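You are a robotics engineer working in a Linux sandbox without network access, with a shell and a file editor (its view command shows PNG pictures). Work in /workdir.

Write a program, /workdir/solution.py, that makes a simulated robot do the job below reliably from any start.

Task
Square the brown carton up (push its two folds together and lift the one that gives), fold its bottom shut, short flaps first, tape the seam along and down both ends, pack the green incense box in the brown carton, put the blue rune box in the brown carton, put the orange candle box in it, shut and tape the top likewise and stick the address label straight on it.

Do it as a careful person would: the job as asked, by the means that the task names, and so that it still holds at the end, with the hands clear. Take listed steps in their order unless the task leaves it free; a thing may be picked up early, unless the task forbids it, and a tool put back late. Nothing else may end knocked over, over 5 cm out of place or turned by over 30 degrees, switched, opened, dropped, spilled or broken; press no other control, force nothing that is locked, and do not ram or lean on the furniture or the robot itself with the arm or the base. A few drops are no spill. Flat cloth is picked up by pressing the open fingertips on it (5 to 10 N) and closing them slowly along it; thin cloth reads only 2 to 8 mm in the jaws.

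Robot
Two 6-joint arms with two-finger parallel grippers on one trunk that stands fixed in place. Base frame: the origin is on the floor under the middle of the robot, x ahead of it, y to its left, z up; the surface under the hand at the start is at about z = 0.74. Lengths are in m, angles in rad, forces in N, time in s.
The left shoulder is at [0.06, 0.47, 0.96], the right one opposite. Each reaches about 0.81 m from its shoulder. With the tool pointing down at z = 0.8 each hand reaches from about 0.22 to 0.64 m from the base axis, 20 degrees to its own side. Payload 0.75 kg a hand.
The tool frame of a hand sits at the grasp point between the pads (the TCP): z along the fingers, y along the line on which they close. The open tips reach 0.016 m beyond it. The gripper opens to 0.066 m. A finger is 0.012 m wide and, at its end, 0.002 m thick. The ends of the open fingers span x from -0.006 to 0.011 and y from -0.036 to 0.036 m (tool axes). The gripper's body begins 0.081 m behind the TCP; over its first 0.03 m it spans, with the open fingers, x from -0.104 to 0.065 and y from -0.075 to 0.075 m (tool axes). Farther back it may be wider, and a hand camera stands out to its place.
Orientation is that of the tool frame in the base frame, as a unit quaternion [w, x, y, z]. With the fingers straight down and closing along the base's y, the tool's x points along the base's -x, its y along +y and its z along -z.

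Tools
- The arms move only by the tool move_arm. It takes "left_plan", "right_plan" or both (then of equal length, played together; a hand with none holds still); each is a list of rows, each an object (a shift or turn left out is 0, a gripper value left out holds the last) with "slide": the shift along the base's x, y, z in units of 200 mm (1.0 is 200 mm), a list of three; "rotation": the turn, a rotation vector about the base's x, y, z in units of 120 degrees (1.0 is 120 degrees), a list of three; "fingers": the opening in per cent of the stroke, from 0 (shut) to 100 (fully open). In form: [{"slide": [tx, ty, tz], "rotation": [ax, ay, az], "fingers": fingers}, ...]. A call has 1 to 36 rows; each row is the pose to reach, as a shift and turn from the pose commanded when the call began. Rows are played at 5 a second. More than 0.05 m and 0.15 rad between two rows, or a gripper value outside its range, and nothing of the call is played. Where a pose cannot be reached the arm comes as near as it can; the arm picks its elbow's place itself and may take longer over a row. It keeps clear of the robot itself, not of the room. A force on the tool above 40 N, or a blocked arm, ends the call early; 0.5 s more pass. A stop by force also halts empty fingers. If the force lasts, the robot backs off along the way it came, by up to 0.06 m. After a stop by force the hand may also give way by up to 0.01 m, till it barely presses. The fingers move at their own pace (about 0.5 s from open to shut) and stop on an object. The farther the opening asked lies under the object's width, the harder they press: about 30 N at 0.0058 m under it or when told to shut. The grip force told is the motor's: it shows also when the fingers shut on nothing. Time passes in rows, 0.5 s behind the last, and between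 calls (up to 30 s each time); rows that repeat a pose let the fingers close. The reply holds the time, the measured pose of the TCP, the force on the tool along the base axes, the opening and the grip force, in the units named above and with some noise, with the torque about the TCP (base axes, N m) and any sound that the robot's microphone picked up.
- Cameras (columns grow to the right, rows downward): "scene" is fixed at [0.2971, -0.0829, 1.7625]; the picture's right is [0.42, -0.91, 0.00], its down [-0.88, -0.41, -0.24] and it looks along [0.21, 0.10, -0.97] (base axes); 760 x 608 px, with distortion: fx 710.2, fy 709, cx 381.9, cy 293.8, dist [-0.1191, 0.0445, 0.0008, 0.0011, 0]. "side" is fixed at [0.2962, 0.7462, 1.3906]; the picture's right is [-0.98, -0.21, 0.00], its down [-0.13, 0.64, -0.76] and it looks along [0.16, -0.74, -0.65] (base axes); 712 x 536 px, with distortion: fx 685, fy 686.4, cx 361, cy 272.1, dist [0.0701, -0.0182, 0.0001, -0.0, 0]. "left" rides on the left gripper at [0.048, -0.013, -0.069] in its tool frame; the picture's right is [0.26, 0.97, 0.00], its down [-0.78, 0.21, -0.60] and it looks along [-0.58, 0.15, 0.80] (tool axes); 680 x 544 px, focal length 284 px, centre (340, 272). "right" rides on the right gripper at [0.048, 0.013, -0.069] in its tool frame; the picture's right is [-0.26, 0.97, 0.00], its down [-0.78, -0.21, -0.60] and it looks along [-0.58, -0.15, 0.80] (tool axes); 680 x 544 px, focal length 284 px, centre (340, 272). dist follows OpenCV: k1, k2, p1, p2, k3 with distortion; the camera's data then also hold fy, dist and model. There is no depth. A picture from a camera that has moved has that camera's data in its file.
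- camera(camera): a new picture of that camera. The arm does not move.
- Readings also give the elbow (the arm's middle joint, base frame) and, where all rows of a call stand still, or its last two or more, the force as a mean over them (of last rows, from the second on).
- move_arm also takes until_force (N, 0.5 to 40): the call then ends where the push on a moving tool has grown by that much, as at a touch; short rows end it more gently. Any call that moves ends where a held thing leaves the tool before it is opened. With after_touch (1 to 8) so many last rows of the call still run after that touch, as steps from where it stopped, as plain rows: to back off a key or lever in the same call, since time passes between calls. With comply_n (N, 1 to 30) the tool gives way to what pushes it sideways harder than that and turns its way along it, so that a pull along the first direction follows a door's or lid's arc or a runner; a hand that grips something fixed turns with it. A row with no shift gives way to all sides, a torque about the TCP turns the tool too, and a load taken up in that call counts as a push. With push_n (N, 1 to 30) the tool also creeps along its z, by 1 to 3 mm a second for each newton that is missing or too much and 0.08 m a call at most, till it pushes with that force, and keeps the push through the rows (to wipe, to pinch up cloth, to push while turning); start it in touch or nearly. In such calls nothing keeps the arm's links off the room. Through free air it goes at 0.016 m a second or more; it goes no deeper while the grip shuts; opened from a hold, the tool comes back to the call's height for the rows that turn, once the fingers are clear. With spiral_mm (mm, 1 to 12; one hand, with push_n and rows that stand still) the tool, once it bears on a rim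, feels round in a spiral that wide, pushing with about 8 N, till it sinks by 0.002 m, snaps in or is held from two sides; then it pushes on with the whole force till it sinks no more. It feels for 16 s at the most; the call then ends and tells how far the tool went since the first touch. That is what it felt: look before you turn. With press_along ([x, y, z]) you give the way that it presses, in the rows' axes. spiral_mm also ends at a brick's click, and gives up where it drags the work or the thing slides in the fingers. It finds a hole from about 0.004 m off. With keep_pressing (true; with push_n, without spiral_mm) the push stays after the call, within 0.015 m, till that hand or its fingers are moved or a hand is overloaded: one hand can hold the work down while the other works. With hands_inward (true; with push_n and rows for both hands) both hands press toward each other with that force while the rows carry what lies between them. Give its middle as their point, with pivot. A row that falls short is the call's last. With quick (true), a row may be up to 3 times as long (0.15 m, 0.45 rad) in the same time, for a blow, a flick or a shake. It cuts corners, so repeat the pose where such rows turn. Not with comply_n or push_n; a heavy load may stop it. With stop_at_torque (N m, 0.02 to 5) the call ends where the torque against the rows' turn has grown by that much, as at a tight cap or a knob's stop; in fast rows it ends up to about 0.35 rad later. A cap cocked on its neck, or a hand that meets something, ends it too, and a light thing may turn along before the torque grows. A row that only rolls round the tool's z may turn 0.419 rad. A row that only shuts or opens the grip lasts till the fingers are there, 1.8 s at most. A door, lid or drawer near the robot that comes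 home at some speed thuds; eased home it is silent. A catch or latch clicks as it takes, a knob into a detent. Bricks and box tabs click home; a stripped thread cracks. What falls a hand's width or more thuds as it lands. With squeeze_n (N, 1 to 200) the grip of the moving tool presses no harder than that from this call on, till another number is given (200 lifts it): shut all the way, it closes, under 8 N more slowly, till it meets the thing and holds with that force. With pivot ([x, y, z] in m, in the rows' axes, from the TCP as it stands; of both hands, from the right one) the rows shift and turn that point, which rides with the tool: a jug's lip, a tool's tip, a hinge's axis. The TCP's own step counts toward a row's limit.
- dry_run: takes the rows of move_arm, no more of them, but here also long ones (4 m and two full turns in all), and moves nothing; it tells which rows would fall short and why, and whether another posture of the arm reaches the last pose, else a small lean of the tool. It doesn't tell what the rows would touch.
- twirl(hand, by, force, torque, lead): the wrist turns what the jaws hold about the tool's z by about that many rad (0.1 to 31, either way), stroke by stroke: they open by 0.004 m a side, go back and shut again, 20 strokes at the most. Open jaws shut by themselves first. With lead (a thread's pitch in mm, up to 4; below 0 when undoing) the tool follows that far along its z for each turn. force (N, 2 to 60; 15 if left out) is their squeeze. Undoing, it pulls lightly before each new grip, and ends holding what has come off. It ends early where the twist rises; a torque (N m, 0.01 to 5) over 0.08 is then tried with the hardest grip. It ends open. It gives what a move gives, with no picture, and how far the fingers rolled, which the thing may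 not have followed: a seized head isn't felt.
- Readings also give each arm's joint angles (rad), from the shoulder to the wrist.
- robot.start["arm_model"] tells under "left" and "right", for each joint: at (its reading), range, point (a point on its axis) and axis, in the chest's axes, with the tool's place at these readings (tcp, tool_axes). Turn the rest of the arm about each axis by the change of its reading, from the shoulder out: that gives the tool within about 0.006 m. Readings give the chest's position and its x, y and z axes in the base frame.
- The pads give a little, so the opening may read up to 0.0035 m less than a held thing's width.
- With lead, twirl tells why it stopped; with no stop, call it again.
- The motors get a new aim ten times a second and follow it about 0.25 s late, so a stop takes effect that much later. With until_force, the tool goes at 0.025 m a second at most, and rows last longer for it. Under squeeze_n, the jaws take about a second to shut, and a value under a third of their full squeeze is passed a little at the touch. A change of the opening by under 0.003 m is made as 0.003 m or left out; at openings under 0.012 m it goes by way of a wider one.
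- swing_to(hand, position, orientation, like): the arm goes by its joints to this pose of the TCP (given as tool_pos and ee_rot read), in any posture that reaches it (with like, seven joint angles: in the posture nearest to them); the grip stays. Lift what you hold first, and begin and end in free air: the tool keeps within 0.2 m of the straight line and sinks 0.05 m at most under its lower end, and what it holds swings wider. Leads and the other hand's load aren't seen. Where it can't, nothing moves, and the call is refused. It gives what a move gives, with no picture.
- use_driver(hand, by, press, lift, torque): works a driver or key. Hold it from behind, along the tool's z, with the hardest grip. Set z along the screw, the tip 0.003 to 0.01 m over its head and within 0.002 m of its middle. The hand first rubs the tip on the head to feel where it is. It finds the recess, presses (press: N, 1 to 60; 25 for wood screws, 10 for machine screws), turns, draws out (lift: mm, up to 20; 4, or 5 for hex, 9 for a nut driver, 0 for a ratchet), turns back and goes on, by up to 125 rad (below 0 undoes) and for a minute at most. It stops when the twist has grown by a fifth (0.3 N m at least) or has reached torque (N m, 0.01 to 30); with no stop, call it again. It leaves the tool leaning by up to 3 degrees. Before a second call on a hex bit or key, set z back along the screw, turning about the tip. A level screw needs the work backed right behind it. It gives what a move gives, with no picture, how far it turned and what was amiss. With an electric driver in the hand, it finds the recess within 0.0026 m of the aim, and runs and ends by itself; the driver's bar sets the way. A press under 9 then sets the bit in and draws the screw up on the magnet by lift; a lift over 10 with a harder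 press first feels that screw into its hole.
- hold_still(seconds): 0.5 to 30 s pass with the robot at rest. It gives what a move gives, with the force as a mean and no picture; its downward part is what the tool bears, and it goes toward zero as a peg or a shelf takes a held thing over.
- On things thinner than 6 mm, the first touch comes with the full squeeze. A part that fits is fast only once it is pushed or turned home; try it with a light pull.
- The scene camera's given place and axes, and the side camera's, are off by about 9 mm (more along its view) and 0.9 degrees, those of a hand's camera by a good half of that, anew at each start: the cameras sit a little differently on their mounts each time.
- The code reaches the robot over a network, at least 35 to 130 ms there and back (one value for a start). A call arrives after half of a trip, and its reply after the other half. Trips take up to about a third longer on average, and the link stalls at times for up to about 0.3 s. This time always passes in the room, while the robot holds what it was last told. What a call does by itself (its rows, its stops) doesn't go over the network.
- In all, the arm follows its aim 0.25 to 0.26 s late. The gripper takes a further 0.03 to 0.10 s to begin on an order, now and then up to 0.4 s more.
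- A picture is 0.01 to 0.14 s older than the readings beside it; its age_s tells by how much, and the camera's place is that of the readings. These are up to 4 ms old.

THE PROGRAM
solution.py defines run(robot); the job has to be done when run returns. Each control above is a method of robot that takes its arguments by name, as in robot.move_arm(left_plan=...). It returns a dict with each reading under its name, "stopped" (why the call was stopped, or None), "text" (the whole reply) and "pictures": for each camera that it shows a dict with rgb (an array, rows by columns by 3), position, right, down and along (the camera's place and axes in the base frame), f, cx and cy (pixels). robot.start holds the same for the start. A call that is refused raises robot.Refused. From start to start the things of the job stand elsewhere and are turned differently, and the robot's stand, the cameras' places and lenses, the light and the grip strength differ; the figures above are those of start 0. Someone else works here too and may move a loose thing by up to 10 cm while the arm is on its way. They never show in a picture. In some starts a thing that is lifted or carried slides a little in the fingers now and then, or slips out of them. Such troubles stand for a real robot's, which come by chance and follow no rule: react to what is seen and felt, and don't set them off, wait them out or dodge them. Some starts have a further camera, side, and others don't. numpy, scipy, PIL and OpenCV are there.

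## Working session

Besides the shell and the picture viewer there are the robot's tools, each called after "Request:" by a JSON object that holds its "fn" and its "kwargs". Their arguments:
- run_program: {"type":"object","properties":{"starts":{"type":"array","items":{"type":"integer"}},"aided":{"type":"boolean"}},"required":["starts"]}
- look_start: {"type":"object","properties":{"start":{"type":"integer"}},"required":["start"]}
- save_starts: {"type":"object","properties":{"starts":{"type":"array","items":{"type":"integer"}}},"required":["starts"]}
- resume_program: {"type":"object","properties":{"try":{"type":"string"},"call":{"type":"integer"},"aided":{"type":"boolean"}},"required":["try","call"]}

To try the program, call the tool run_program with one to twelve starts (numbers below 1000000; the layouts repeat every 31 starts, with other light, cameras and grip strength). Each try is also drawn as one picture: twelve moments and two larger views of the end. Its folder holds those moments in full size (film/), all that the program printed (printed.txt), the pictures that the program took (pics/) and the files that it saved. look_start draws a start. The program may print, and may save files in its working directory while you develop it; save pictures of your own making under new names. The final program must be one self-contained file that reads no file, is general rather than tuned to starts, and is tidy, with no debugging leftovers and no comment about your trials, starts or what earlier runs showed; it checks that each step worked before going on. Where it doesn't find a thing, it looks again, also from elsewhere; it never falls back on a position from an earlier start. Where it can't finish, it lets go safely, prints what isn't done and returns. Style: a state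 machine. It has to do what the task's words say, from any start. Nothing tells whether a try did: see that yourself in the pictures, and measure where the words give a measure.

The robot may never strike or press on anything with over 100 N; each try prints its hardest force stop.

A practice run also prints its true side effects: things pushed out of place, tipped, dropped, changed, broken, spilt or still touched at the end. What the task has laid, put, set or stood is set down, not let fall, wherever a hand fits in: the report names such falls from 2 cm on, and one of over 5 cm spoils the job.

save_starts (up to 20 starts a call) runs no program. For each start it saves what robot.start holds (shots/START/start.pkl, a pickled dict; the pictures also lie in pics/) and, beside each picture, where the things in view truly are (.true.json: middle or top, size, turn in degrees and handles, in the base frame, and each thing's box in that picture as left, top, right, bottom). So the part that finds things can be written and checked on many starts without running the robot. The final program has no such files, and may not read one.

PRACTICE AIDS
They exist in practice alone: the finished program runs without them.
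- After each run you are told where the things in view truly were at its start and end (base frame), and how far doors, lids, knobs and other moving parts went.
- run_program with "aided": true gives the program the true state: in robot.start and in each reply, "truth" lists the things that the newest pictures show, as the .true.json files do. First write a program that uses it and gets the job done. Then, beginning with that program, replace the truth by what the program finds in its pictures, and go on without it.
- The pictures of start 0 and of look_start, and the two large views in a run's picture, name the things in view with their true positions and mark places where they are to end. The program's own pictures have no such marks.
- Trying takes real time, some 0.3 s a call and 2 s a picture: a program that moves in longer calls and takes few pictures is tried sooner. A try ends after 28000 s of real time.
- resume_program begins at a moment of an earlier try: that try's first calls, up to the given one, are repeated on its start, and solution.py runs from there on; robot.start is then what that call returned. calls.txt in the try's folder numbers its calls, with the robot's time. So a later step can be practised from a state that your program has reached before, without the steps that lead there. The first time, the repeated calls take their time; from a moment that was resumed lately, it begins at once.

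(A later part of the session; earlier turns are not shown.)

```bash
cd /workdir && cat p/b_*.py p/d_*.py
```

```text
# ------------------------------------------------------------------ things

TABLE, TRAY = 0.74, 0.749
LENGTH, WIDTH, HEIGHT, BOARD, FLAP = 0.22, 0.15, 0.101, 0.0035, 0.075
HALF_LENGTH, HALF_WIDTH = LENGTH / 2 + BOARD, WIDTH / 2 + BOARD
HINGE = {"left": 0.0472, "right": 0.0472, "near": 0.0513, "far": 0.0513}
ON_FLAPS, ON_BOTTOM = HINGE["near"] + FLAP, HINGE["near"] + BOARD / 2
BOXES = {"green incense box": ("green", (0.15, 0.036, 0.026)), "blue rune box": ("blue", (0.085, 0.052, 0.032)),
         "orange candle box": ("orange", (0.055, 0.055, 0.05))}
LABEL_LENGTH, LABEL_WIDTH, FEEDER_TOP = 0.114, 0.076, 0.824
ROLLER = 0.0125
ROUGHLY, CLOSELY = (0.03, 0.03, 0, 0, 0, 0.3), (0.004, 0.004, 0, 0, 0, 0.04)       # spreads of a pose on a level top


class Solid:
    """A box shape, or a drum about its z: the pose of its middle, its size and its colour."""

    def __init__(self, pose, size, colour=None, drum=False):
        self.pose = pose if isinstance(pose, Pose) else Pose(pose)
        self.half, self.colour, self.drum = np.asarray(size, float) / 2, colour, drum

    def placed(self, frame):
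        return Solid(frame @ self.pose, self.half * 2, self.colour, self.drum)

    def distance(self, points):
        """Signed distance of points from its surface."""
        local = (points - self.pose.p) @ self.pose.R
        d = np.abs(local) - self.half
        if self.drum:
            d[..., 0], d[..., 1] = np.hypot(local[..., 0], local[..., 1]) - self.half[0], -1
        return np.linalg.norm(np.maximum(d, 0), axis=-1) + np.minimum(d.max(axis=-1), 0)

    def corners(self):
        if self.drum:
            return self.pose @ self.edges(0.02)[0]
        return self.pose @ (self.half * np.array(list(itertools.product((-1, 1), repeat=3))))

    def edges(self, step):
        """Points along its edges and the edges' directions, in its own frame."""
        if self.drum:
            angle = ramp(0, 2 * math.pi, min(0.6, step / self.half[0]))
            rim = Rz(np.tile(angle, 2))
            return rim[..., 0] * self.half[0] + np.repeat([Z, -Z], len(angle), 0) * self.half[2], rim[..., 1]
        points, directions = [], []
        for axis in np.flatnonzero(self.half > step / 2):
            along, n = np.eye(3)[axis], round(2 * self.half[axis] / step)
            run = ((np.arange(n) + 0.5) / n * 2 - 1)[:, None] * along
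            points += [(run + np.insert(signs, axis, 0)) * self.half for signs in itertools.product((-1, 1), repeat=2)]
            directions += [np.tile(along, (4 * n, 1))]
        return np.vstack(points), np.vstack(directions)

    def hit(self, eye, rays):
        """How far along each ray from the eye it is met (inf if not), and its normal there."""
        o, d = (eye - self.pose.p) @ self.pose.R, rays @ self.pose.R + 1e-12
        near, far = (-self.half * np.sign(d) - o) / d, (self.half * np.sign(d) - o) / d
        if self.drum:
            a, b = (d[:, :2] ** 2).sum(1), d[:, :2] @ o[:2]
            root = b * b - a * (o[:2] @ o[:2] - self.half[0] ** 2)
            root = np.sign(root) * np.sqrt(np.abs(root))
            near[:, :2], far[:, :2] = ((-b - root) / a)[:, None], ((-b + root) / a)[:, None]
        depth = near.max(1)
        return np.where((depth < far.min(1)) & (depth > 0), depth, np.inf), self.pose.R.T[near.argmax(1)]

    def balls(self):
        """Rows (x, y, z, radius) of balls that roughly fill it."""
        radius = max(self.half.min(), 0.006)
        grid = [np.linspace(-1, 1, math.ceil(h / radius * 1.3)) * (h - radius) if h > radius else [0] for h in self.half]
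        middles = self.pose @ np.array(list(itertools.product(*grid)))
        middles = middles[self.distance(middles) < -0.7 * self.half.min()]
        return np.column_stack([middles, np.full(len(middles), radius)])


class Thing:
    """Solids that move as one. Its pose is a base, a correction that is being estimated, and how it rests."""

    def __init__(self, name, parts, rest=Pose(), symmetry=2 * math.pi, weight=0.0, balance=(0, 0, 0)):
        self.name, self.parts, self.rest, self.symmetry = name, parts, rest, symmetry
        self.weight, self.balance = weight, balance
        self.base = self.shift = None
        self.put(Pose())

    def put(self, base, spread=ROUGHLY):
        self.base, self.shift = base, Guess(np.zeros(6), spread)

    @property
    def ground(self):
        return self.base @ self.shift.pose

    @property
    def pose(self):
        return self.ground @ self.rest

    def solids(self):
        pose = self.pose
        return [part.placed(pose) for part in self.shape()]

    @property
    def centre(self):
        return np.mean([solid.pose.p for solid in self.solids()], axis=0)

    def shape(self):
        return self.parts

    def guesses(self):
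        return [self.shift]


class Carton(Thing):
    """The carton about the middle of its walls: x along it to the left, y to the near wall, z to the end in work.

    Its form is the angle between its walls, then how far each flap of that end is folded (degrees).
    """

    FLAPS = tuple(HINGE)

    def __init__(self):
        super().__init__("brown carton", [])
        self.form, self.bottom_shut = Guess((2, 0, 0, 0, 0), np.zeros(5)), False
        self.contents = {}              # boxes, with their poses on the frame of its top
        self.lay()

    def lay(self):
        self.rest, self.lying = Pose(Z * (TABLE + HALF_WIDTH), Rx(-math.pi / 2)), True

    def stand(self):
        self.rest, self.lying = Pose(Z * (TABLE + self.foot)), False

    def expect(self, **angles):
        """Set angles, by the name of a flap or as skew, each as (value, spread); the others stay as they are."""
        form = Guess(self.form.value, np.zeros(5))
        for name, (value, spread) in angles.items():
            i = (("skew",) + self.FLAPS).index(name)
            form.expected[i], form.value[i], form.spread[i] = value, value, spread
        self.form = form

    @property
    def foot(self):
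        return ON_BOTTOM if self.bottom_shut else ON_FLAPS

    @property
    def skew(self):
        return self.form.value[0]

    def flap(self, name):
        return self.form.value[1 + self.FLAPS.index(name)]

    @property
    def middle(self):
        return self.pose @ Pose(-X * WIDTH / 2 * math.cos(rad(self.skew)))

    @property
    def top(self):
        """The frame at the height of the walls' upper edge."""
        return self.middle @ Pose(Z * HEIGHT / 2)

    def shape(self):
        """The four walls, the four flaps of the end in work, the other four, then what is inside."""
        across = -vec(math.cos(rad(self.skew)), math.sin(rad(self.skew)), 0)
        near = Y * WIDTH / 2
        sides = ((near + (X * LENGTH + across * WIDTH) / 2, across, WIDTH),
                 (near + (across * WIDTH - X * LENGTH) / 2, -across, WIDTH),
                 (near, X, LENGTH), (near + across * WIDTH, -X, LENGTH))
        walls, flaps = [], {1: [], -1: []}
        for name, (inner, along, width) in zip(self.FLAPS, sides):
            wall = Pose(inner, np.column_stack([along, (-along[1], along[0], 0), Z])) @ Pose(Y * BOARD / 2)
            walls.append(Solid(wall, (width, BOARD, HEIGHT), "card"))
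            for end, angle in ((1, self.flap(name)), (-1, 90.0 * self.bottom_shut)):
                plate = wall @ Pose(Z * end * HINGE[name], Rx(end * rad(angle))) @ Pose(Z * end * FLAP / 2)
                flaps[end].append(Solid(plate, (width - 0.004, BOARD, FLAP), "card"))
        inside = [Solid(pose.moved(Z * HEIGHT / 2), box.parts[0].half * 2) for box, pose in self.contents.items()]
        return walls + flaps[1] + flaps[-1] + inside

    def guesses(self):
        return [self.shift, self.form]


def make_box(name):
    colour, size = BOXES[name]
    return Thing(name, [Solid(Pose(), size, colour)], Pose(Z * (TRAY + size[2] / 2)), math.pi, weight=0.8)


def make_gun():
    """The tape gun about its roller: x from the handle to the roller, y to the roll, z up as it lies."""
    return Thing("tape gun", [Solid((-0.229, 0.032, 0), (0.129, 0.02, 0.03), "red"),
                              Solid((-0.105, 0.059, 0), (0.074, 0.074, 0.05), "red", drum=True),
                              Solid((-0.105, 0.059, 0), (0.107, 0.107, 0.048), "tape", drum=True),
                              Solid((0, 0, 0), (0.025, 0.025, 0.052), "dark", drum=True),
                              Solid((-0.09, 0.02, -0.0275), (0.19, 0.05, 0.003))],
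                 Pose(Z * (TRAY + 0.029)), weight=5.9, balance=(-0.12, 0.04, 0))


def make_feeder():
    """The feeder about its label, x from the label's free end inwards."""
    return Thing("label feeder", [Solid(Pose(), (LABEL_LENGTH, LABEL_WIDTH, 0.0006), "white"),
                                  Solid((0.03, 0, -0.0385), (0.109, 0.118, 0.073), "dark")], Pose(Z * FEEDER_TOP))


def make_tray(name, length, width):
    return Thing(name, [Solid(Pose(), (length, width, TRAY - TABLE), "card")], Pose(Z * (TRAY + TABLE) / 2), math.pi)


def make_leaflet():
    """The leaflet about the middle of its foot; it leans towards x."""
    sheet = Pose(R=Ry(rad(30))) @ Pose(Z * 0.15)
    return Thing("leaflet", [Solid(sheet, (0.003, 0.42, 0.3), "white")], Pose(Z * (TABLE + 0.004)))


# ------------------------------------------------------------------ motion

class Arm(Limb):
    """One soft arm: where it is, where it is meant to be, and the command that takes it there."""

    def __init__(self, hand, side):
        super().__init__(side)
        self.hand, self.told = hand, Limb(side)                                         # as the robot believes it to be
        self.offsets = Guess(np.zeros(6), np.radians([0.8, 0.5, 0.5, 2.5, 1.6, 2.2]))   # true angles less readings
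        self.camera = Camera(hand, self)
        self.read = self.goal = self.asked = self.sent = None
        self.rub = np.zeros(6)          # the side on which each joint's friction bears
        self.trim = np.zeros(6)         # what feedback has added to the command
        self.force = np.zeros(3)        # with which it is pushing
        self.width = 0.0
        self.thing = self.grasp = self.held = self.load = None
        self.carry(None)

    def carry(self, thing, grasp=Pose()):
        """Note what the hand holds, if anything, and that thing's pose in the tool frame."""
        self.thing, self.grasp = thing, grasp
        self.held = thing and np.vstack([part.placed(grasp).balls() for part in thing.parts])
        self.load = (thing.weight * Z, grasp @ thing.balance) if thing else (np.zeros(3), TIP)

    def take(self, reply):
        q = np.delete(np.array(reply[self.hand + "_joint angles"], float), 2)
        tool, J = self.told.jacobian(q)
        self.read = q + np.linalg.pinv(J[:3], 0.05) @ (np.array(reply[self.hand + "_tool_pos"]) - tool.p)
        self.width = reply[self.hand + "_gripper_width"]

    def restart(self, reply):
        """The robot has put its command where the arm stands."""
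        self.sent = Pose(reply[self.hand + "_tool_pos"], from_quat(reply[self.hand + "_ee_rot"]))
        self.goal, self.asked, self.rub, self.trim, self.force = self.q, self.read, np.zeros(6), np.zeros(6), np.zeros(3)

    @property
    def q(self):
        return self.read + self.offsets.value

    @property
    def pose(self):
        return self.fk(self.q)

    @property
    def aim(self):
        return self.fk(self.goal)

    def balls(self, postures=None, opening=None):
        postures = self.q[None] if postures is None else postures
        return self.cover(postures, self.width if opening is None else opening, self.held)

    def command(self, q, step=None):
        """The posture to ask for so that the arm goes to posture q, bearing its load and pushing as the step says."""
        self.rub = np.clip(self.rub + (q - self.goal) / 0.002, -1, 1)
        self.goal, self.force = q, step.force if step else np.zeros(3)
        sag, friction = self.sag_and_friction(q)
        lead = sag + friction * self.rub + self.trim
        tool, J = self.jacobian(q)
        for force, point in (self.load, (self.force, step.at if step else TIP)):
            lead = lead + J.T @ np.r_[force, np.cross(tool.R @ point, force)] / STIFFNESS
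        return np.clip(q - self.offsets.value + lead, LIMITS[:, 0] + 0.003, LIMITS[:, 1] - 0.003)


class Step:
    """A pose on a tool path, with the force to push with at a point of the tool."""

    def __init__(self, pose, force=(0, 0, 0), at=TIP):
        self.pose, self.force, self.at = pose, np.array(force, float), at

    def moved(self, shift):
        return Step(self.pose.moved(shift))

    def backed(self, distance):
        return Step(self.pose.backed(distance))

    def toward(self, other, t):
        return Step(self.pose.toward(other.pose, t), self.force + (other.force - self.force) * t, other.at)

    def rows_to(self, other, pace):
        shift, turn = self.pose.gap(other.pose)
        return math.ceil(max(1, shift / pace, turn / min(0.14, pace * 12), norm(other.force - self.force) / 2.6) - 0.05)


def touch(frame, point, axes, at=TIP, force=(0, 0, 0)):
    """The step that puts a point of the tool on a point of a frame; axes and force are given in that frame too."""
    return Step(frame @ Pose(point - axes @ at, axes), frame.R @ force, at)


def filled(steps, parts):
    """The steps after the first, each reached in its number of parts."""
    return [start.toward(end, (i + 1) / n) if i + 1 < n else end
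            for start, end, n in zip(steps, steps[1:], parts) for i in range(n)]


def rows_between(arm, start, end):
    """Into how many rows a move between two postures has to be cut."""
    n = max(1, math.ceil(np.abs(end - start).max() / 0.14))
    while True:
        tool = arm.fk(np.linspace(start, end, n + 1))
        shift = np.linalg.norm(np.diff(tool.p, axis=0), axis=1).max()
        turn = np.arccos(np.clip(((tool.R[1:] * tool.R[:-1]).sum(axis=(1, 2)) - 1) / 2, -1, 1)).max()
        worst = max(shift / 0.044, turn / 0.135)
        if worst <= 1:
            return n
        n = max(n + 1, math.ceil(n * worst))


class Body:
    """Both arms and the cameras, in true (calibrated) coordinates."""

    def __init__(self, robot):
        self.robot = robot
        self.arms = self.left, self.right = Arm("left", 1), Arm("right", -1)
        self.scene = Camera("scene")
        self.heard = []
        for arm in self.arms:
            arm.take(robot.start)
            arm.restart(robot.start)
            View(arm.camera, robot.start["pictures"][arm.hand], self.arms)

    def other(self, arm):
        return self.left if arm is self.right else self.right

    def call(self, name, **arguments):
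        try:
            reply = getattr(self.robot, name)(**arguments)
        except self.robot.Refused as refusal:
            raise Trouble(f"{name} was refused: {refusal}") from None
        if "left_tool_pos" in reply:
            for arm in self.arms:
                arm.take(reply)
        if reply.get("heard"):
            self.heard.append(str(reply["heard"]))
        return reply

    def picture(self, camera):
        return View(camera, self.call("camera", camera=camera.name)["pictures"][camera.name], self.arms)

    def check(self, reply, arms):
        fault = reply["stopped"] or next((key for key in reply if "out of reach" in key), None)
        if fault:
            for arm in arms:
                arm.restart(reply)
            raise Trouble(fault)

    def swing(self, arm, q):
        """Go to a posture by the joints; this also fixes what the command is."""
        asked = arm.command(q)
        pose = arm.told.fk(asked)
        reply = self.call("swing_to", hand=arm.hand, position=pose.p.tolist(), orientation=to_quat(pose.R),
                          like=np.insert(asked, 2, 0).tolist())
        arm.asked, arm.sent = asked, pose
        self.check(reply, [arm])

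    def play(self, plans, opening=None, **options):
        """Play lists of (posture, step), one for each arm, together."""
        rows = {arm: [] for arm in plans}
        for i in range(max(len(plan) for plan in plans.values())):
            asked = {arm: arm.command(*plan[min(i, len(plan) - 1)]) for arm, plan in plans.items()}
            parts = max(rows_between(arm, arm.asked, asked[arm]) for arm in plans)
            for arm in plans:
                rows[arm] += [arm.told.fk(q) for q in np.linspace(arm.asked, asked[arm], parts + 1)[1:]]
                arm.asked = asked[arm]
        fingers = {} if opening is None else {"fingers": float(np.clip(opening / STROKE * 100, 0, 100))}
        for first in range(0, len(rows[next(iter(plans))]), 36):
            arguments = dict(options)
            for arm in plans:
                base, part = arm.sent, rows[arm][first:first + 36]
                arguments[arm.hand + "_plan"] = [{"slide": ((pose.p - base.p) / 0.2).tolist(), **fingers,
                                                  "rotation": (lg(pose.R @ base.R.T) / rad(120)).tolist()} for pose in part]
                arm.sent = part[-1]
            self.check(self.call("move_arm", **arguments), plans)

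    def follow(self, paths, pace=0.025, opening=None):
        """Go straight from step to step at so many metres a row; the arms' lists are equally long and run together."""
        paths = {arm: [Step(arm.aim, arm.force)] + steps for arm, steps in paths.items()}
        parts = np.max([[a.rows_to(b, pace) for a, b in zip(steps, steps[1:])] for steps in paths.values()], axis=0)
        plans = {}
        for arm, steps in paths.items():
            steps = filled(steps, parts)
            postures = arm.ik([step.pose for step in steps], np.sign(arm.goal[4]))
            if ease(np.vstack([arm.goal, postures])) < -0.12:
                raise Trouble(f"the {arm.hand} arm cannot follow its path")
            plans[arm] = list(zip(postures, steps))
        self.play(plans, opening)

    def pass_through(self, arm, postures, opening=None):
        """Go through postures by the joints. A straight wrist is crossed by swings, as tool paths stick there."""
        fine = [q for a, b in zip([arm.goal] + postures, postures)
                for q in a + (b - a) * ramp(0, 1, 0.13 / max(np.abs(b - a).max(), 1e-6))[:, None]]
        run, crossing = [], abs(arm.goal[4]) < STRAIGHT_WRIST * 0.9
        for q in fine:
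            bent = abs(q[4]) > STRAIGHT_WRIST * 0.9
            if bent and not crossing:
                run.append((q, None))
                continue
            if run:
                self.play({arm: run}, opening)
            run, crossing = [], not bent
            if bent or (np.abs(q - arm.goal).max() > 0.6 and abs(q[4]) > 0.06):
                self.swing(arm, q)
        if run or opening is not None:
            self.play({arm: run or [(arm.goal, None)]}, opening)

    def settle(self, *arms, within=0.0012):
        """In free air, take out what is left between aim and reading."""
        for _ in range(3):
            off = [arm for arm in arms
                   if norm(arm.pose @ TIP - arm.aim @ TIP) > within or arm.pose.gap(arm.aim)[1] > 0.012]
            if not off:
                break
            for arm in off:
                error = arm.goal - arm.q
                matters = np.abs(error) > vec(1, 1, 1.5, 2.5, 2.5, 5) * 1e-3
                turning = matters & (np.sign(error) != np.sign(arm.rub))
                arm.rub = np.where(matters, np.sign(error), arm.rub)
                arm.trim = np.clip(arm.trim + np.where(turning, 0.3, 0.9) * error * matters, -0.06, 0.06)
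            self.play({arm: [(arm.goal, None)] for arm in off})

    def feel(self, steps, height, point):
        """Lower hands under their steps till a point of each bears on a level top; tells how far off that reads."""
        for depth, pace in ((0.008, 0.012), (-0.007, 0.003)):
            self.follow({arm: [step.moved(Z * (height + depth - (step.pose @ point)[2]))] for arm, step in steps.items()}, pace)
            if depth > 0:
                self.settle(*steps)
        return {arm: (arm.pose @ point)[2] - height for arm in steps}

    def grip(self, arms, opening):
        self.play({arm: [(arm.goal, None)] * 2 for arm in arms}, opening)
```

```bash
cd /workdir && cat p/e_*.py p/f_*.py
```

```text
# ------------------------------------------------------------------ planning

ROOMY = 0.04            # clearances count up to this


def clearance(balls, solids, touchable=(), other=None):
    """For each posture, how far the balls stay from the solids and from other balls. Fingertips may meet the touchable."""
    middles, radii = balls
    room = np.full(middles.shape[:2], ROOMY)
    for solid, first in [(solid, 0) for solid in solids] + [(solid, FINGERTIPS) for solid in touchable]:
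        extent = np.abs(solid.pose.R) @ solid.half + ROOMY
        near = (np.abs(middles - solid.pose.p) < extent + radii[:, None]).all(-1)
        near[:, :first] = False
        if near.any():
            room[near] = np.minimum(room[near], solid.distance(middles[near]) - radii[np.nonzero(near)[1]])
    room = room.min(1)
    if other is not None:
        theirs = np.broadcast_to(other[0], (len(middles),) + other[0].shape[1:])
        squares = ((middles ** 2).sum(-1)[..., None] + (theirs ** 2).sum(-1)[:, None]
                   - 2 * middles @ np.swapaxes(theirs, 1, 2))
        room = np.minimum(room, (np.sqrt(np.maximum(squares, 0)) - radii[:, None] - other[1]).min(axis=(1, 2)))
    return room


class Way:
    """A way of doing a tool path: the option that gave it, its steps and postures, and how well it goes."""

    def __init__(self, option, steps, postures, merit):
        self.option, self.steps, self.postures, self.merit = option, steps, postures, merit
        self.room = ROOMY


def best_way(arm, make, options, room, cost=None, least=0.002, enough=0.015, bends=(1, -1)):
    """Among the tool paths make(*option), the best that the arm can follow with room(postures) to spare; else None.

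    Of two that both go with ease, the one of less cost(*option) wins.
    """
    best = None
    for price, option in sorted(((cost(*option) if cost else 0, option) for option in options), key=lambda pair: pair[0]):
        if best and best.merit > 0.19 - price:
            break
        steps = make(*option)
        if any(norm(step.pose @ (-Z * HAND_LENGTH) - arm.shoulder) > UPPER_ARM + FOREARM for step in steps):
            continue
        poses = [step.pose for step in steps[:1] + filled(steps, [3] * len(steps))]
        for bend in bends:
            postures = arm.ik(poses, bend)
            slack = ease(postures)
            way = Way(option, steps, postures, min(slack, 0.2) - price - 0.004 * np.abs(postures[0] - arm.goal).sum())
            if slack > 0 and (best is None or way.merit > best.merit):
                way.room = room(postures).min()
                way.merit -= 25 * max(0, enough - way.room)
                if way.room > least and (best is None or way.merit > best.merit):
                    best = way
    return best


def route(arm, goal, solids, other, opening=None, allowed=None):
    """Postures, ending at the goal, between which the joints can turn evenly without meeting anything."""
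    start, random = arm.goal, np.random.default_rng(0)
    opening = max(arm.width, opening or 0)

    def room(postures):
        return clearance(arm.balls(postures, opening), solids, (), other)

    ends = np.array([start, goal])
    tight = room(ends)
    tight = np.minimum(tight * 0.7, tight - 0.002)

    def free(a, b):
        postures = np.linspace(a, b, 2 + int((np.abs(b - a) * (14, 14, 11, 5, 6, 3)).sum() * 2))
        need = (tight + 0.03 * np.abs(postures[:, None] - ends).sum(-1)).min(1)
        return (allowed is None or allowed(postures)) and (room(postures) > np.minimum(need, 0.02)).all()

    if free(start, goal):
        return [goal]
    reached = [[start], [goal]]
    for attempt in range(400):
        for end, near, far in ((0, *reached), (1, *reached[::-1])):
            wild = min(1.0, 0.15 + attempt / 120)
            via = (ends[end] + (ends[1 - end] - ends[end]) * random.uniform(0, 0.5) * random.integers(0, 2, 6)
                   - vec(0, 0.6, 0, 0, 0, 0) * random.uniform(0.1, 1) + random.normal(0, wild, 6) * (0.3, 0.2, 0.4, 1, 0.7, 1))
            via = np.clip(via, RANGE[:, 0], RANGE[:, 1])
            if not free(ends[end], via):
                continue
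            near.append(via)
            for partner in [far[0]] + sorted(far[1:], key=lambda q: np.abs(q - via).sum())[:2]:
                if free(via, partner):
                    return ([via, partner] if end == 0 else [partner, via]) + [goal]
    raise Trouble(f"no free way for the {arm.hand} arm")


# ------------------------------------------------------------------ the workplace

REST = vec(1.1, -0.45, 2.2, 0, 1.1, 0)
STUDIES = ((-10, 30, 0), (-20, 0, 0), (-50, 0, 0), (-50, 10, 90), (-50, 30, 0), (-50, 10, -90), (-80, 35, 0), (-90, 0, 0))
SURE = 0.6              # from this agreement on a thing counts as seen


def around(*axes):
    """All combinations of these values; the first of each axis is the one liked best."""
    return list(itertools.product(*axes))


def strays(best, weights):
    """A cost for options that grows with their distance from the best one."""
    return lambda *option: float(np.abs(np.subtract(option, best)) @ weights)


class Cell(Body):
    """The robot among its things: it finds them, keeps track of them and moves between them."""

    def __init__(self, robot):
        super().__init__(robot)
        self.carton, self.gun, self.feeder, self.leaflet = Carton(), make_gun(), make_feeder(), make_leaflet()
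        self.boxes = [make_box(name) for name in BOXES]
        self.trays = [make_tray("order board", 0.19, 0.26), make_tray("tape gun board", 0.27, 0.34)]
        self.things = []                # those that stand at a known place
        self.edge = 0.2                 # of the table, towards the robot

    # -------------------------------------------------------------- getting about

    @property
    def table(self):
        return Solid((self.edge + 0.5, 0, TABLE - 0.05), (1, 3, 0.1))

    def surroundings(self, *but):
        """What must not be touched, but for the table."""
        room = [Solid((-0.12, 0, 0.73), (0.6, 1.6, 0.2)), Solid((self.edge + 0.7, 0, 1.2), (0.2, 3, 1))]
        return room + solids_of([thing for thing in self.things if thing not in but])

    def obstacles(self, *but):
        return [self.table] + self.surroundings(*but)

    def travel(self, arm, posture, opening=None, allowed=None):
        postures = route(arm, posture, self.obstacles(), self.other(arm).balls(), opening, allowed)
        self.pass_through(arm, postures, opening)

    def rest(self, *arms):
        for arm in arms or self.arms:
            if np.abs(arm.goal - REST).max() > 0.01:
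                self.travel(arm, REST)

    def room(self, arm, opening=0.0, touching=(), moving=(), other=None):
        """The clearance of postures, where fingertips may meet the table and some things, and others move along."""
        solids, touchable = self.surroundings(*touching, *moving), [self.table] + solids_of(touching)
        return lambda postures: clearance(arm.balls(postures, opening), solids, touchable, other)

    def plan(self, arm, make, options, cost=None, least=0.002, enough=0.015, bends=(1, -1), **around_it):
        way = best_way(arm, make, options, self.room(arm, **around_it), cost, least, enough, bends)
        if way is None:
            raise Trouble(f"the {arm.hand} arm has no way to do this")
        return way

    def plan_both(self, make, options, cost=None, **around_it):
        """Ways for the two arms that run together; make and cost take the arm first."""
        found, other = {}, None
        for arm in self.arms:
            found[arm] = self.plan(arm, partial(make, arm), options, cost and partial(cost, arm), other=other, **around_it)
            other = arm.balls(found[arm].postures, around_it.get("opening", 0.0))
        return found

    def approach(self, ways, opening):
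        """Take arms to the starts of their ways."""
        for arm, way in ways.items():
            self.travel(arm, way.postures[0], opening)
        self.settle(*ways)

    def withdraw(self, arm):
        """Draw the fingers back from whatever they are at, as far as the arm can follow."""
        here, solids = Step(arm.aim), self.obstacles()
        for back, up in ((0.05, 0.04), (0.06, 0), (0.03, 0.02), (0, 0.05)):
            end = here.backed(back).moved(Z * up)
            postures = arm.ik([step.pose for step in filled([here, end], [6])], np.sign(arm.goal[4]))
            room = clearance(arm.balls(postures), solids, (), self.other(arm).balls())
            if ease(np.vstack([arm.goal, postures])) > -0.1 and room[-1] >= min(room[0], 0.01):
                return self.follow({arm: [end]}, 0.01)

    # -------------------------------------------------------------- looking

    def glance(self, arm, target, distance, heading, lean, roll=0):
        """A picture from a hand's camera with the target just over the fingers, taken from about these angles."""
        ahead = arm.camera.mount @ (Rx(rad(20)) @ Z * distance)

        def pose(turn, tilt, farther):
            axes = aim((heading + turn) * arm.side, lean + tilt, roll * arm.side)
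            return [Step(Pose(target - axes @ ahead, axes)).backed(farther)]

        solids, other = self.obstacles(), self.other(arm).balls()
        way = best_way(arm, pose, around((0, -15, 15, -30, 30), (0, 10, -10, 20, 35), (0, 0.05)),
                       lambda postures: clearance(arm.balls(postures, STROKE), solids, (), other),
                       strays((0, 0, 0), (0.004, 0.006, 2)), least=0.02, enough=0.03)
        if way is None or arm.thing:
            return []
        self.travel(arm, way.postures[0], STROKE)
        return [self.picture(arm.camera)]

    def visit(self, arm, point, distance=0.26):
        """A picture of a place from the side of the arm's shoulder."""
        towards = point - arm.shoulder
        return self.glance(arm, point, distance, deg(math.atan2(towards[1], towards[0])) * arm.side, 10)

    def arm_for(self, thing):
        return self.left if thing.centre[1] > 0 else self.right

    def track(self, thing, views, spread=ROUGHLY, reaches=(12, 6, 3, 2)):
        """Correct a thing's pose from where it is thought to be; tells how well the pictures then agree."""
        thing.put(thing.ground, spread)
        fit([thing], views, self.things, reaches)
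        return agreement(thing, views, self.things)

    def search(self, thing, views, near, reach, yaws=None, refine=None):
        """Look for a thing by its colours within reach of a point; tells how well the best find agrees."""
        yaws = ramp(0, thing.symmetry, rad(8)) if yaws is None else yaws
        finds = []
        for score, ground in candidates(thing, views[0], near, reach, yaws, solids_of(self.things, thing), self.edge):
            thing.put(ground)
            share = (refine or self.track)(thing, views)
            finds.append((share + score, share * (score > 0.1), thing.ground, [g.value.copy() for g in thing.guesses()[1:]]))
        _, share, ground, values = max(finds, key=lambda find: find[0])
        thing.put(ground)
        for guess, value in zip(thing.guesses()[1:], values):
            guess.value = value
        return share

    def find(self, thing, view, near=(0.5, 0), reach=0.7, yaws=None):
        """Find a thing in the scene camera's view, else from the hands, and count it among the known ones."""
        found = self.search(thing, [view], near, reach, yaws) > SURE
        for x, y in around((0.5, 0.35, 0.65), (0.4, -0.45, 0.05, -0.65)):
            if not found and max(abs(x - near[0]), abs(y - near[1])) < reach + 0.2:
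                views = self.visit(self.left if y > 0 else self.right, vec(x, y, TABLE), 0.36)
                found = bool(views) and self.search(thing, views, (x, y), 0.2, yaws) > SURE
        if not found:
            raise Trouble(f"the {thing.name} is not to be seen")
        if thing not in self.things:
            self.things.append(thing)

    def spot(self, thing):
        """Make sure where a thing on a tray is, from the scene camera and from a hand."""
        view = self.picture(self.scene)
        if self.track(thing, [view], CLOSELY, (4, 2)) < SURE:
            self.rest()
            self.find(thing, self.picture(self.scene))
        if self.track(thing, self.visit(self.arm_for(thing), thing.centre), CLOSELY, (8, 4, 2)) < SURE:
            raise Trouble(f"the {thing.name} is not where it was")

    def confirm(self, thing, *arms):
        """A last look before touching a thing: follow it by millimetres, but give up if it has been moved.

        It is taken from these arms' hands, else from the scene camera and both hands.
        """
        before, cameras = thing.ground, [arm.camera for arm in arms or self.arms] + ([] if arms else [self.scene])
        share = self.track(thing, [self.picture(camera) for camera in cameras], CLOSELY, (8, 4, 2))
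        if share < SURE * 0.7 or norm(thing.centre - before @ thing.ground.inv() @ thing.centre) > 0.012:
            thing.put(before)
            raise Trouble(f"the {thing.name} is not where it was")

    def orient_flat_carton(self, view):
        """Lying flat it has the same outline either way round; the slots between its flaps tell which it is."""
        carton, depths = self.carton, []
        grounds = [carton.ground, carton.ground @ flat_pose(-WIDTH, 0, math.pi)]
        across = np.array([[(LENGTH / 2 - WIDTH + x, y, TABLE + 0.011) for y in np.r_[-0.115:-0.06:8j, 0.06:0.115:8j]]
                           for x in np.r_[-0.012:0.012:25j]])
        for ground in grounds:
            light = View.sample(view.light, view.project(ground @ across)).mean(1)
            depths.append(light.min() / np.median(light))
        carton.put(grounds[int(np.argmin(depths))])

    def survey(self):
        """Find everything, and learn from many views of it how the arms and cameras are off."""
        self.things = []
        view = self.picture(self.scene)
        self.edge = table_edge(view)
        if self.search(self.leaflet, [view], (self.edge + 0.47, 0), 0.15, np.radians(np.r_[-36:37:6])) > SURE / 2:
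            self.things.append(self.leaflet)
        for thing in self.boxes + [self.feeder, self.gun]:
            self.find(thing, view)
        for tray, thing in zip(self.trays, (self.feeder, self.gun)):
            if self.search(tray, [view], thing.centre, 0.13) > SURE / 2:
                self.things.append(tray)
        self.find(self.carton, view, (0.45, 0), 0.25)
        self.orient_flat_carton(view)

        marks, tours = [self.carton, self.feeder] + self.boxes, []
        for arm in self.arms:
            tour = [v for angles in STUDIES for v in self.glance(arm, self.carton.centre + Y * arm.side * 0.05, 0.29, *angles)]
            tour += [v for thing in marks[1:] + [self.gun] if self.arm_for(thing) is arm for v in self.visit(arm, thing.centre)]
            tours.append(tour)
            self.rest(arm)
        later = self.picture(self.scene)
        for thing in marks + [self.gun]:
            if agreement(thing, [later], self.things) < agreement(thing, [view], self.things) - 0.25:
                raise Trouble(f"the {thing.name} has been moved")
        self.calibrate([view], tours, marks)

    def calibrate(self, views, tours, marks):
        for tour in tours:
            for count, reaches in ((1, (45, 30, 18, 10, 6)), (2, (15, 8)), (4, (15, 8, 5)), (len(tour), (12, 6))):
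                fit(marks, views + tour[:count], self.things, reaches, calibrate=True)
            views = views + tour
        fit([thing for thing in self.things if thing not in marks], views, self.things, (30, 15, 6))
        fit(self.things, views, self.things, (8, 4, 2.5, 2), calibrate=True)
        self.edge = table_edge(views[0])
        if min(np.median([agreement(self.carton, [view], self.things) for view in tour]) for tour in tours) < SURE:
            for guess in {guess for view in views for guess in view.guesses()}:
                guess.value[:] = 0
            raise Trouble("the hands' pictures do not fit together")

    # -------------------------------------------------------------- the carton

    def scan(self, views, index, values, parts):
        """Set one of the carton's angles to the value at which the edges of these parts show best."""
        form, others, scores = self.carton.form, solids_of(self.things, self.carton), []
        for value in values:
            form.value[index] = value
            outlines = [Outline(view, self.carton, others, parts).match(5) for view in views]
            scores.append(sum(((o.clarity * np.exp(-(o.offset / 6) ** 2) - 0.35) * (0.6 + 0.4 * o.rim)).sum() for o in outlines)
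                          - 2 * abs(value - form.expected[index]) / form.spread[index])
        form.value[index] = values[int(np.argmax(scores))]

    def read_carton(self, carton, views):
        """Fit the carton's pose and those of its angles that are in doubt."""
        form = carton.form
        form.value = form.expected.copy()
        self.track(carton, views, ROUGHLY, (24, 14, 8))
        for index in np.flatnonzero(form.spread > 5):
            values = np.arange(-96, 131, 4.0) if index else np.arange(2, 111, 4.0)
            values = values[np.abs(values - form.expected[index]) <= 3 * form.spread[index]]
            self.scan(views, index, values, [3 + index] if index else None)
        return self.track(carton, views, ROUGHLY, (8, 5, 3, 2))

    def watch(self, **angles):
        """Look at the carton from above and from both sides. The angles are those that may have changed."""
        carton = self.carton
        carton.expect(**angles)
        views = [view for arm in self.arms for view in self.glance(arm, carton.middle.p + Z * 0.03, 0.38, -75, 38)]
        views, before = [self.picture(self.scene)] + views, carton.ground
        share = self.read_carton(carton, views)
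        if share < 0.72:
            kept = carton.ground, carton.form.value.copy()
            carton.form.value = carton.form.expected.copy()
            carton.put(before)
            found = self.search(carton, views, carton.centre, 0.16, before.yaw + np.radians(np.r_[-80:81:8]), self.read_carton)
            if found < share:
                carton.put(kept[0])
                carton.form.value = kept[1]
            share = max(share, found)
        carton.expect()
        if share < SURE:
            raise Trouble("the carton is not as expected")
        return views
```

```bash
cd /workdir && cat p/g_*.py
```

```text
# ------------------------------------------------------------------ handling the carton

SQUARING_DRIFT = 0.05           # the carton slides this far to the right while it is squared
FLAT_MIDDLE = Pose(-X * WIDTH / 2)


def squaring(arm, ground, level=0.0):
    """One hand's steps to square the flat carton. The left holds its fold down, the right lifts the other.

    The walls are taken well past square, as they spring back. The level is where that hand has felt the table.
    """
    table = ground.moved(Z * (TABLE + level))

    def at(skew, force=0.0, ease_off=0.0):
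        swing, rock = rad(min(skew, 88)), rad(max(skew - 88, 0))
        drift = -X * (SQUARING_DRIFT * (1 - math.cos(swing)) + ease_off)
        right = vec(-LENGTH / 2 - WIDTH * math.cos(swing), 0, WIDTH * math.sin(swing))
        left = vec(LENGTH * (math.cos(rock) - 0.5), 0, LENGTH * math.sin(rock))
        push = unit(left - right) * force
        if arm.side < 0:
            lean = np.interp(skew, (100, 135), (18, 30))
            return touch(table, right + drift + Z * (0.0018 + ease_off * 0.3), aim(0, lean), FORE_CORNER, push)
        lean, down = np.interp(skew, (35, 88), (16, 46)), np.interp(skew, (10, 40, 80, 85), (3, 1.5, 1.5, 0))
        return touch(table, left + drift + Z * 0.0125 * math.sin(rad(lean)), aim(180, lean), FORE_CORNER,
                     -push * (1, 1, min(1, rock * 10)) - Z * down)

    out, first, last = ground.R @ X * arm.side, at(2), at(88, 0, 0.012)
    closing = [at(skew, np.interp(skew, (2, 3, 6, 7.5, 24, 35, 50, 80, 130, 135), (8, 8, 12, 13.5, 13.5, 8, 4, 2, 2, 5)))
               for skew in np.r_[2:7, 7.5:25:1.5, 26:135:2, 135, 135]]
    easing = [at(skew, np.interp(skew, (88, 105, 133, 135), (0, 0.5, 0.5, 3)), np.interp(skew, (88, 105), (0.012, 0)))
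              for skew in np.r_[135:88:-2]]
    return ([first.moved(out * 0.014 + Z * 0.03), first.moved(out * 0.012), first] + closing + easing
            + [last, last.moved(out * 0.03 + Z * 0.012), last.moved(out * 0.05 + Z * 0.06)])


def hinge(name, angle):
    """A flap's frame on the carton's top: x along its crease, y out of its outer face, z to its free edge."""
    turn, half = {"near": (0, WIDTH), "left": (-90, LENGTH), "far": (180, WIDTH), "right": (90, LENGTH)}[name]
    return Pose(R=Rz(rad(turn))) @ Pose((0, (half + BOARD) / 2, HINGE[name] - HEIGHT / 2), Rx(rad(angle)))


def on_flap(top, name, angle, axes, force=0.0, along=0.0, up=0.058, face=1, at=TIP):
    """The step that presses a fingertip on the outer face (1) or the inner one (-1) of a flap at that angle."""
    flap = hinge(name, angle)
    return touch(top, flap @ vec(along, face * BOARD / 2, up), axes, at, -flap.R[:, 1] * face * force)


def inward(arm):
    """The heading, on the carton, from an arm's side to its middle."""
    return 90 + 90 * arm.side


class CartonWork(Cell):
    """Squaring the carton, turning it about and folding its flaps."""

    @property
    def footing(self):
        """The pose on the floor under the carton's middle."""
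        return flat_pose(*self.carton.middle.p[:2], self.carton.ground.yaw)

    def station(self):
        """Where the carton stands for folding and packing."""
        return flat_pose(max(0.42, self.edge + 0.09), 0, rad(90))

    def depth(self):
        """How far ahead the middle of the lying carton should be."""
        return min(0.465, self.leaflet.ground.p[0] - 0.145) if self.leaflet in self.things else 0.465

    def tilted(self, footing, angle, lift=0.0):
        """The carton's middle when it is rolled about its length by an angle, its lowest edge so far over the table."""
        height = HALF_WIDTH * abs(math.sin(angle)) + self.carton.foot * math.cos(angle)
        return footing @ Pose(Z * (TABLE + height + lift), Rx(angle))

    def rolling(self, start, end, angles, lift):
        """Frames of the carton's middle as it is lifted a little, taken to another footing and angle and set down."""
        middle = [self.tilted(start.toward(end, t), np.interp(t, (0, 1), angles), lift) for t in np.linspace(0, 1, 9)]
        return [self.tilted(start, angles[0])] + middle + [self.tilted(end, angles[1])]

    # -------------------------------------------------------------- flat

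    def flat_room(self, grounds):
        """How far the flat carton's outline stays from everything else at these places."""
        rim = Solid(FLAT_MIDDLE.moved(Z * (TABLE + 0.005)), (LENGTH + WIDTH + BOARD, 2 * ON_FLAPS, 0))
        points = np.vstack([ground @ rim.pose @ rim.edges(0.02)[0] for ground in grounds])
        return min(solid.distance(points).min() for solid in self.surroundings(self.carton))

    def squaring_room(self, ground):
        try:
            ways = self.plan_both(lambda arm: squaring(arm, ground), [()], moving=[self.carton])
        except Trouble:
            return -1.0
        return min([way.room for way in ways.values()] + [self.flat_room([ground]) + 0.01])

    def berth(self):
        """The best place to square the carton."""
        places = [flat_pose(self.depth(), SQUARING_DRIFT + aside, rad(90)) for aside in np.r_[-0.075:0.046:0.015]]
        return max(places, key=lambda ground: min(self.squaring_room(ground), 0.018) - 0.1 * abs(ground.p[1] - SQUARING_DRIFT))

    def lined_up(self):
        shift, turn = self.carton.ground.gap(self.berth())
        return shift < 0.035 and turn < rad(7) and self.squaring_room(self.carton.ground) > 0.008

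    def line_up(self):
        """Slide the flat carton to its berth under two fingertips."""
        carton, end = self.carton, self.berth()
        start, finish = carton.ground @ FLAT_MIDDLE, end @ FLAT_MIDDLE

        def slide(ahead, aside):
            return [start.toward(finish, t).moved(vec(ahead, aside, 0) * math.sin(math.pi * t)) for t in np.linspace(0, 1, 9)]

        middles = slide(*max(around((0, -0.025, 0.025, -0.05), (0, -0.025, 0.025)), key=lambda bulge: min(
            self.flat_room([middle @ FLAT_MIDDLE.inv() for middle in slide(*bulge)[2:]]), 0.008) - 0.05 * norm(bulge)))

        def make(arm, heading, lean):
            points = [middle @ vec(arm.side * 0.09, 0, TABLE + 0.012) for middle in middles]
            steps = [touch(Pose(), point, aim(heading * arm.side, lean), REAR_CORNER,
                           -Z * 7 + (point - before) / max(norm(point - before), 0.002) * 2.5)
                     for before, point in zip(points[:1] + points, points + points[-1:])]
            return [steps[0].moved(Z * 0.03), steps[0].moved(0)] + steps + [steps[-1].moved(0), steps[-1].moved(Z * 0.03)]

        ways = self.plan_both(make, around((-60, -80, -40), (20, 30, 10)), touching=[carton])
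        self.approach(ways, 0)
        self.confirm(carton)
        self.follow({arm: way.steps[1:] for arm, way in ways.items()}, 0.008)
        carton.put(end)
        self.watch()

    def square(self):
        carton = self.carton
        ways = self.plan_both(lambda arm: squaring(arm, carton.ground), [()], moving=[carton])
        self.approach(ways, 0)
        self.confirm(carton)
        beside = {arm: squaring(arm, carton.ground)[1] for arm in self.arms}
        levels = self.feel(beside, TABLE, REAR_CORNER)
        paths = {arm: squaring(arm, carton.ground, levels[arm]) for arm in self.arms}
        self.follow({arm: steps[1:2] for arm, steps in paths.items()})
        self.settle(self.right, within=0.0006)
        self.follow({arm: steps[2:3] for arm, steps in paths.items()}, 0.003)
        self.follow({arm: steps[3:] for arm, steps in paths.items()}, 0.01)
        carton.put(carton.ground @ Pose(-X * (SQUARING_DRIFT + 0.005)))
        self.watch(skew=(80, 30))

    # -------------------------------------------------------------- turning

    def stand(self):
        """Take the lying carton by the short flaps of its open end and stand it with that end up."""
        carton, end = self.carton, self.station()

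        def make(arm, lean, across):
            frames = self.rolling(self.footing, end, (-math.pi / 2, 0), 0.01)
            name, splay = arm.hand, np.interp(range(len(frames)), (1, 5), (0, -22))
            steps = [Step(frame @ Pose(Z * HEIGHT / 2) @ hinge(name, angle) @ Pose(R=Rz(rad(90 * arm.side)))
                          @ Pose((0, across, 0.055), aim(90, lean, 180)), Z * 0.4) for frame, angle in zip(frames, splay)]
            return [steps[0].backed(0.046)] + steps + [steps[-1].backed(0.045)]

        ways = self.plan_both(make, around((25, 15, 35, 45), (-0.015, 0, 0.015)),
                              lambda arm, *option: strays((25, -0.015), (0.004, 1))(*option), moving=[carton], opening=0.04)
        self.approach(ways, 0.04)
        self.confirm(carton)
        paths = {arm: make(arm, *way.option) for arm, way in ways.items()}
        self.follow({arm: steps[1:2] for arm, steps in paths.items()}, 0.015)
        self.grip(self.arms, 0)
        if min(arm.width for arm in self.arms) < 0.001:
            raise Trouble("a hand has missed its flap")
        self.follow({arm: steps[2:-2] for arm, steps in paths.items()}, 0.012)
        carton.stand()
        carton.put(end)
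        carton.expect(skew=(90, 0))
        self.settle(*self.arms)
        self.follow({arm: steps[-2:-1] for arm, steps in paths.items()}, 0.003)
        self.grip(self.arms, STROKE)
        self.follow({arm: steps[-1:] for arm, steps in paths.items()})
        self.watch(skew=(89, 4), left=(-5, 12), right=(-5, 12), near=(0, 4), far=(0, 4))

    def clamping(self, frames, options, best, point, force):
        """Plan to carry the carton's middle through frames(), clamped by its end walls between the open fingertips.

        An option says how far the wrist is towards the near side, and how far the fingers slant to the wall.
        """
        def make(arm, azimuth, slant):
            axes, middles = Rx(-rad(azimuth)) @ aim(inward(arm), 90 - slant), frames()
            steps = [touch(frame, X * arm.side * HALF_LENGTH + point, axes, FORE_CORNER, -X * arm.side * force)
                     for frame in middles]
            first, last = middles[0].R @ X * arm.side, middles[-1].R @ X * arm.side
            return [steps[0].moved(first * 0.02), steps[0].moved(0)] + steps + [steps[-1].moved(0), steps[-1].moved(last * 0.022)]

        return make, self.plan_both(make, options, lambda arm, *option: best(*option), moving=[self.carton], opening=STROKE)

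    def clamp(self, make, ways):
        self.approach(ways, STROKE)
        self.confirm(self.carton)
        paths = {arm: make(arm, *way.option) for arm, way in ways.items()}
        self.follow({arm: steps[1:3] for arm, steps in paths.items()}, 0.006)
        self.follow({arm: steps[3:] for arm, steps in paths.items()}, 0.008)

    def turn(self, end):
        """Turn and shift the standing carton on the table."""
        self.clamp(*self.clamping(lambda: self.rolling(self.footing, end, (0, 0), 0.005),
                                  around((0, 25, 50, 75, 90, -25), (42, 30, 15, 50)), strays((25, 25), (0.0004, 0.002)), 0, 8))
        self.carton.put(end)
        self.watch()

    def tip_over(self):
        """Lay the carton down with its taped end away from the robot."""
        carton, end = self.carton, flat_pose(self.depth(), 0, rad(90))
        self.clamp(*self.clamping(lambda: self.rolling(self.footing, end, (0, math.pi / 2), 0.012),
                                  around((50, 65, 35, 80), (12, 15, 8)), strays((50, 12), (0.002, 0.005)), vec(0, 0.03, 0.01), 7))
        carton.bottom_shut = True
        carton.lay()
        carton.put(end)
        self.watch(**{name: (0, 6) for name in carton.FLAPS})

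    # -------------------------------------------------------------- flaps

    def sweep(self, make, options, cost=None):
        """Work on the flaps with the closed fingertips of both hands."""
        ways = self.plan_both(make, options, cost, moving=[self.carton])
        self.approach(ways, 0)
        self.confirm(self.carton)
        self.follow({arm: make(arm, *way.option)[1:] for arm, way in ways.items()}, 0.01)

    def spread(self, names):
        """Bend two flaps, one for each hand, so far outwards that they stay out of the way."""
        carton = self.carton

        def make(arm, turn, lean):
            name = names[self.arms.index(arm)]
            start, axes = carton.flap(name), aim(inward(arm) + turn * arm.side, lean)
            steps = [on_flap(carton.top, name, angle, axes, np.interp(start - angle, (-4, 6, 62), (0, 1.5, 3.5)), face=-1)
                     for angle in np.linspace(start + 22, -90, 10)]
            steps += [on_flap(carton.top, name, angle, axes, face=-1) for angle in (-75, -55, -35)]
            return [steps[0].moved(Z * 0.04)] + steps + [steps[-1].moved(Z * 0.05)]

        leans = (40, 30, 50) if "near" in names else (5, 15, 0)
        self.sweep(make, around((0, 20, -20, 40), leans), lambda arm, *option: strays((0, leans[0]), (0.002, 0.004))(*option))
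        self.watch(**{name: (-43, 15) for name in names})

    def fold_short_flaps(self):
        """Press both short flaps in, well past level, as they spring back."""
        carton = self.carton

        def make(arm, turn):
            def at(angle, force=0.0):
                axes = aim(inward(arm) + turn * arm.side, np.interp(angle, (80, 105, 130), (45, 38, 26)))
                corner = FORE_CORNER + (REAR_CORNER - FORE_CORNER) * np.interp(angle, (30, 60), (0, 1))
                return on_flap(carton.top, arm.hand, angle, axes, force, up=0.052, face=1.6, at=corner)

            start = carton.flap(arm.hand)
            steps = [at(angle, np.interp(angle - start, (0, 10, 45), (0, 2.5, 7))) for angle in np.linspace(start - 18, 124, 14)]
            return steps + [at(angle) for angle in (120, 100, 80, 60)] + [at(60).moved(Z * 0.04)]

        self.sweep(make, around((0, 15, -15, 30)), lambda arm, turn: abs(turn) * 0.004)
        self.watch(left=(73, 25), right=(73, 25))

    def fold_long_flaps(self):
        """Bring the near flap over the short ones while the left hand holds these down, then press both well in."""
        carton, left, right = self.carton, self.left, self.right
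        begun = carton.flap("near")

        def pinch(angle, lean, down=0.0):
            flap = carton.top @ hinge("near", angle)
            pose = flap @ Pose((-0.085, 0, 0.05), aim(0, lean))
            return Step(pose, -Z * down, pose.inv() @ flap @ (-X * 0.06))

        def pinching(lean):
            return ([pinch(begun, lean).backed(0.055)] + [pinch(angle, lean) for angle in (begun, 0, 35, 65, 38)]
                    + [pinch(38, lean).backed(0.06)])

        def holding(turn):
            def at(x, y, z, lean, force=0.0):
                step = touch(carton.top, vec(x, y, z), aim(180 + turn, lean, 90), TIP + Y * 0.0345)
                return Step(step.pose, -Z * force)

            return [at(-0.055, -0.008, 0.1, 25), at(-0.055, -0.008, 0.03, 25), at(-0.053, -0.008, -0.01, 22, 2),
                    at(-0.051, -0.016, 0.03, 22), at(-0.03, -0.018, 0.13, 22)]

        def pressing(name, start, heading, lean):
            along = -0.025 if name == "near" else -0.02
            steps = [on_flap(carton.top, name, angle, aim(heading, lean), np.interp(angle - start, (-5, 5, 90), (0, 1, 4)), along)
                     for angle in np.linspace(start - 22, 106, 11)]
            return steps + [on_flap(carton.top, name, angle, aim(heading, lean), 0, along) for angle in (100, 75, 50, 28)]

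        pin = self.plan(right, pinching, around((60, 50, 70, 40)), strays(60, [0.004]), moving=[carton], opening=0.04)
        hold = self.plan(left, holding, around((0, 10, -10)), strays(0, [0.006]), moving=[carton], opening=STROKE)
        self.approach({right: pin}, 0.04)
        self.approach({left: hold}, STROKE)
        self.confirm(carton)
        lean, holds = pin.option[0], holding(*hold.option)
        self.follow({right: [pinch(begun, lean)]}, 0.015)
        self.grip([right], 0)
        if right.width < 0.001:
            raise Trouble("the right hand has missed the near flap")
        self.follow({right: [pinch(angle, lean, 4) for angle in ramp(begun, min(begun, 0) * 0.2, 12)]})
        self.follow({left: holds[1:2]})
        self.settle(left)
        self.follow({left: holds[2:3]}, 0.007)
        self.follow({right: [pinch(angle, lean, 5) for angle in ramp(0, 50, 6)]})
        self.follow({left: holds[3:]}, 0.012)
        self.follow({right: [pinch(angle, lean, 5) for angle in (55, 60, 65)]})
        carton.expect(near=(65, 0), left=(85, 0), right=(85, 0))

        far = self.plan(left, partial(pressing, "far", carton.flap("far")), around((175, 190, 160), (48, 38, 58)),
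                        strays((175, 48), (0.003, 0.004)), moving=[carton], other=right.balls())
        self.approach({left: far}, 0)
        self.follow({left: far.steps[1:11]}, 0.007)
        self.follow({right: [pinch(angle, lean, 2) for angle in (55, 45, 38)]})
        self.grip([right], 0.02)
        self.follow({right: [pinch(38, lean).backed(0.07)]})
        carton.expect(near=(38, 0), far=(100, 0))

        near = self.plan(right, partial(pressing, "near", 35), around((-25, -10, -40), (50, 40, 60)),
                         strays((-25, 50), (0.003, 0.004)), moving=[carton], other=left.balls())
        self.travel(right, near.postures[0], 0)
        self.follow({right: near.steps[1:11]}, 0.007)
        self.follow({left: far.steps[11:], right: near.steps[11:]}, 0.008)
        self.watch(near=(50, 20), far=(50, 20), left=(78, 0), right=(78, 0))
```

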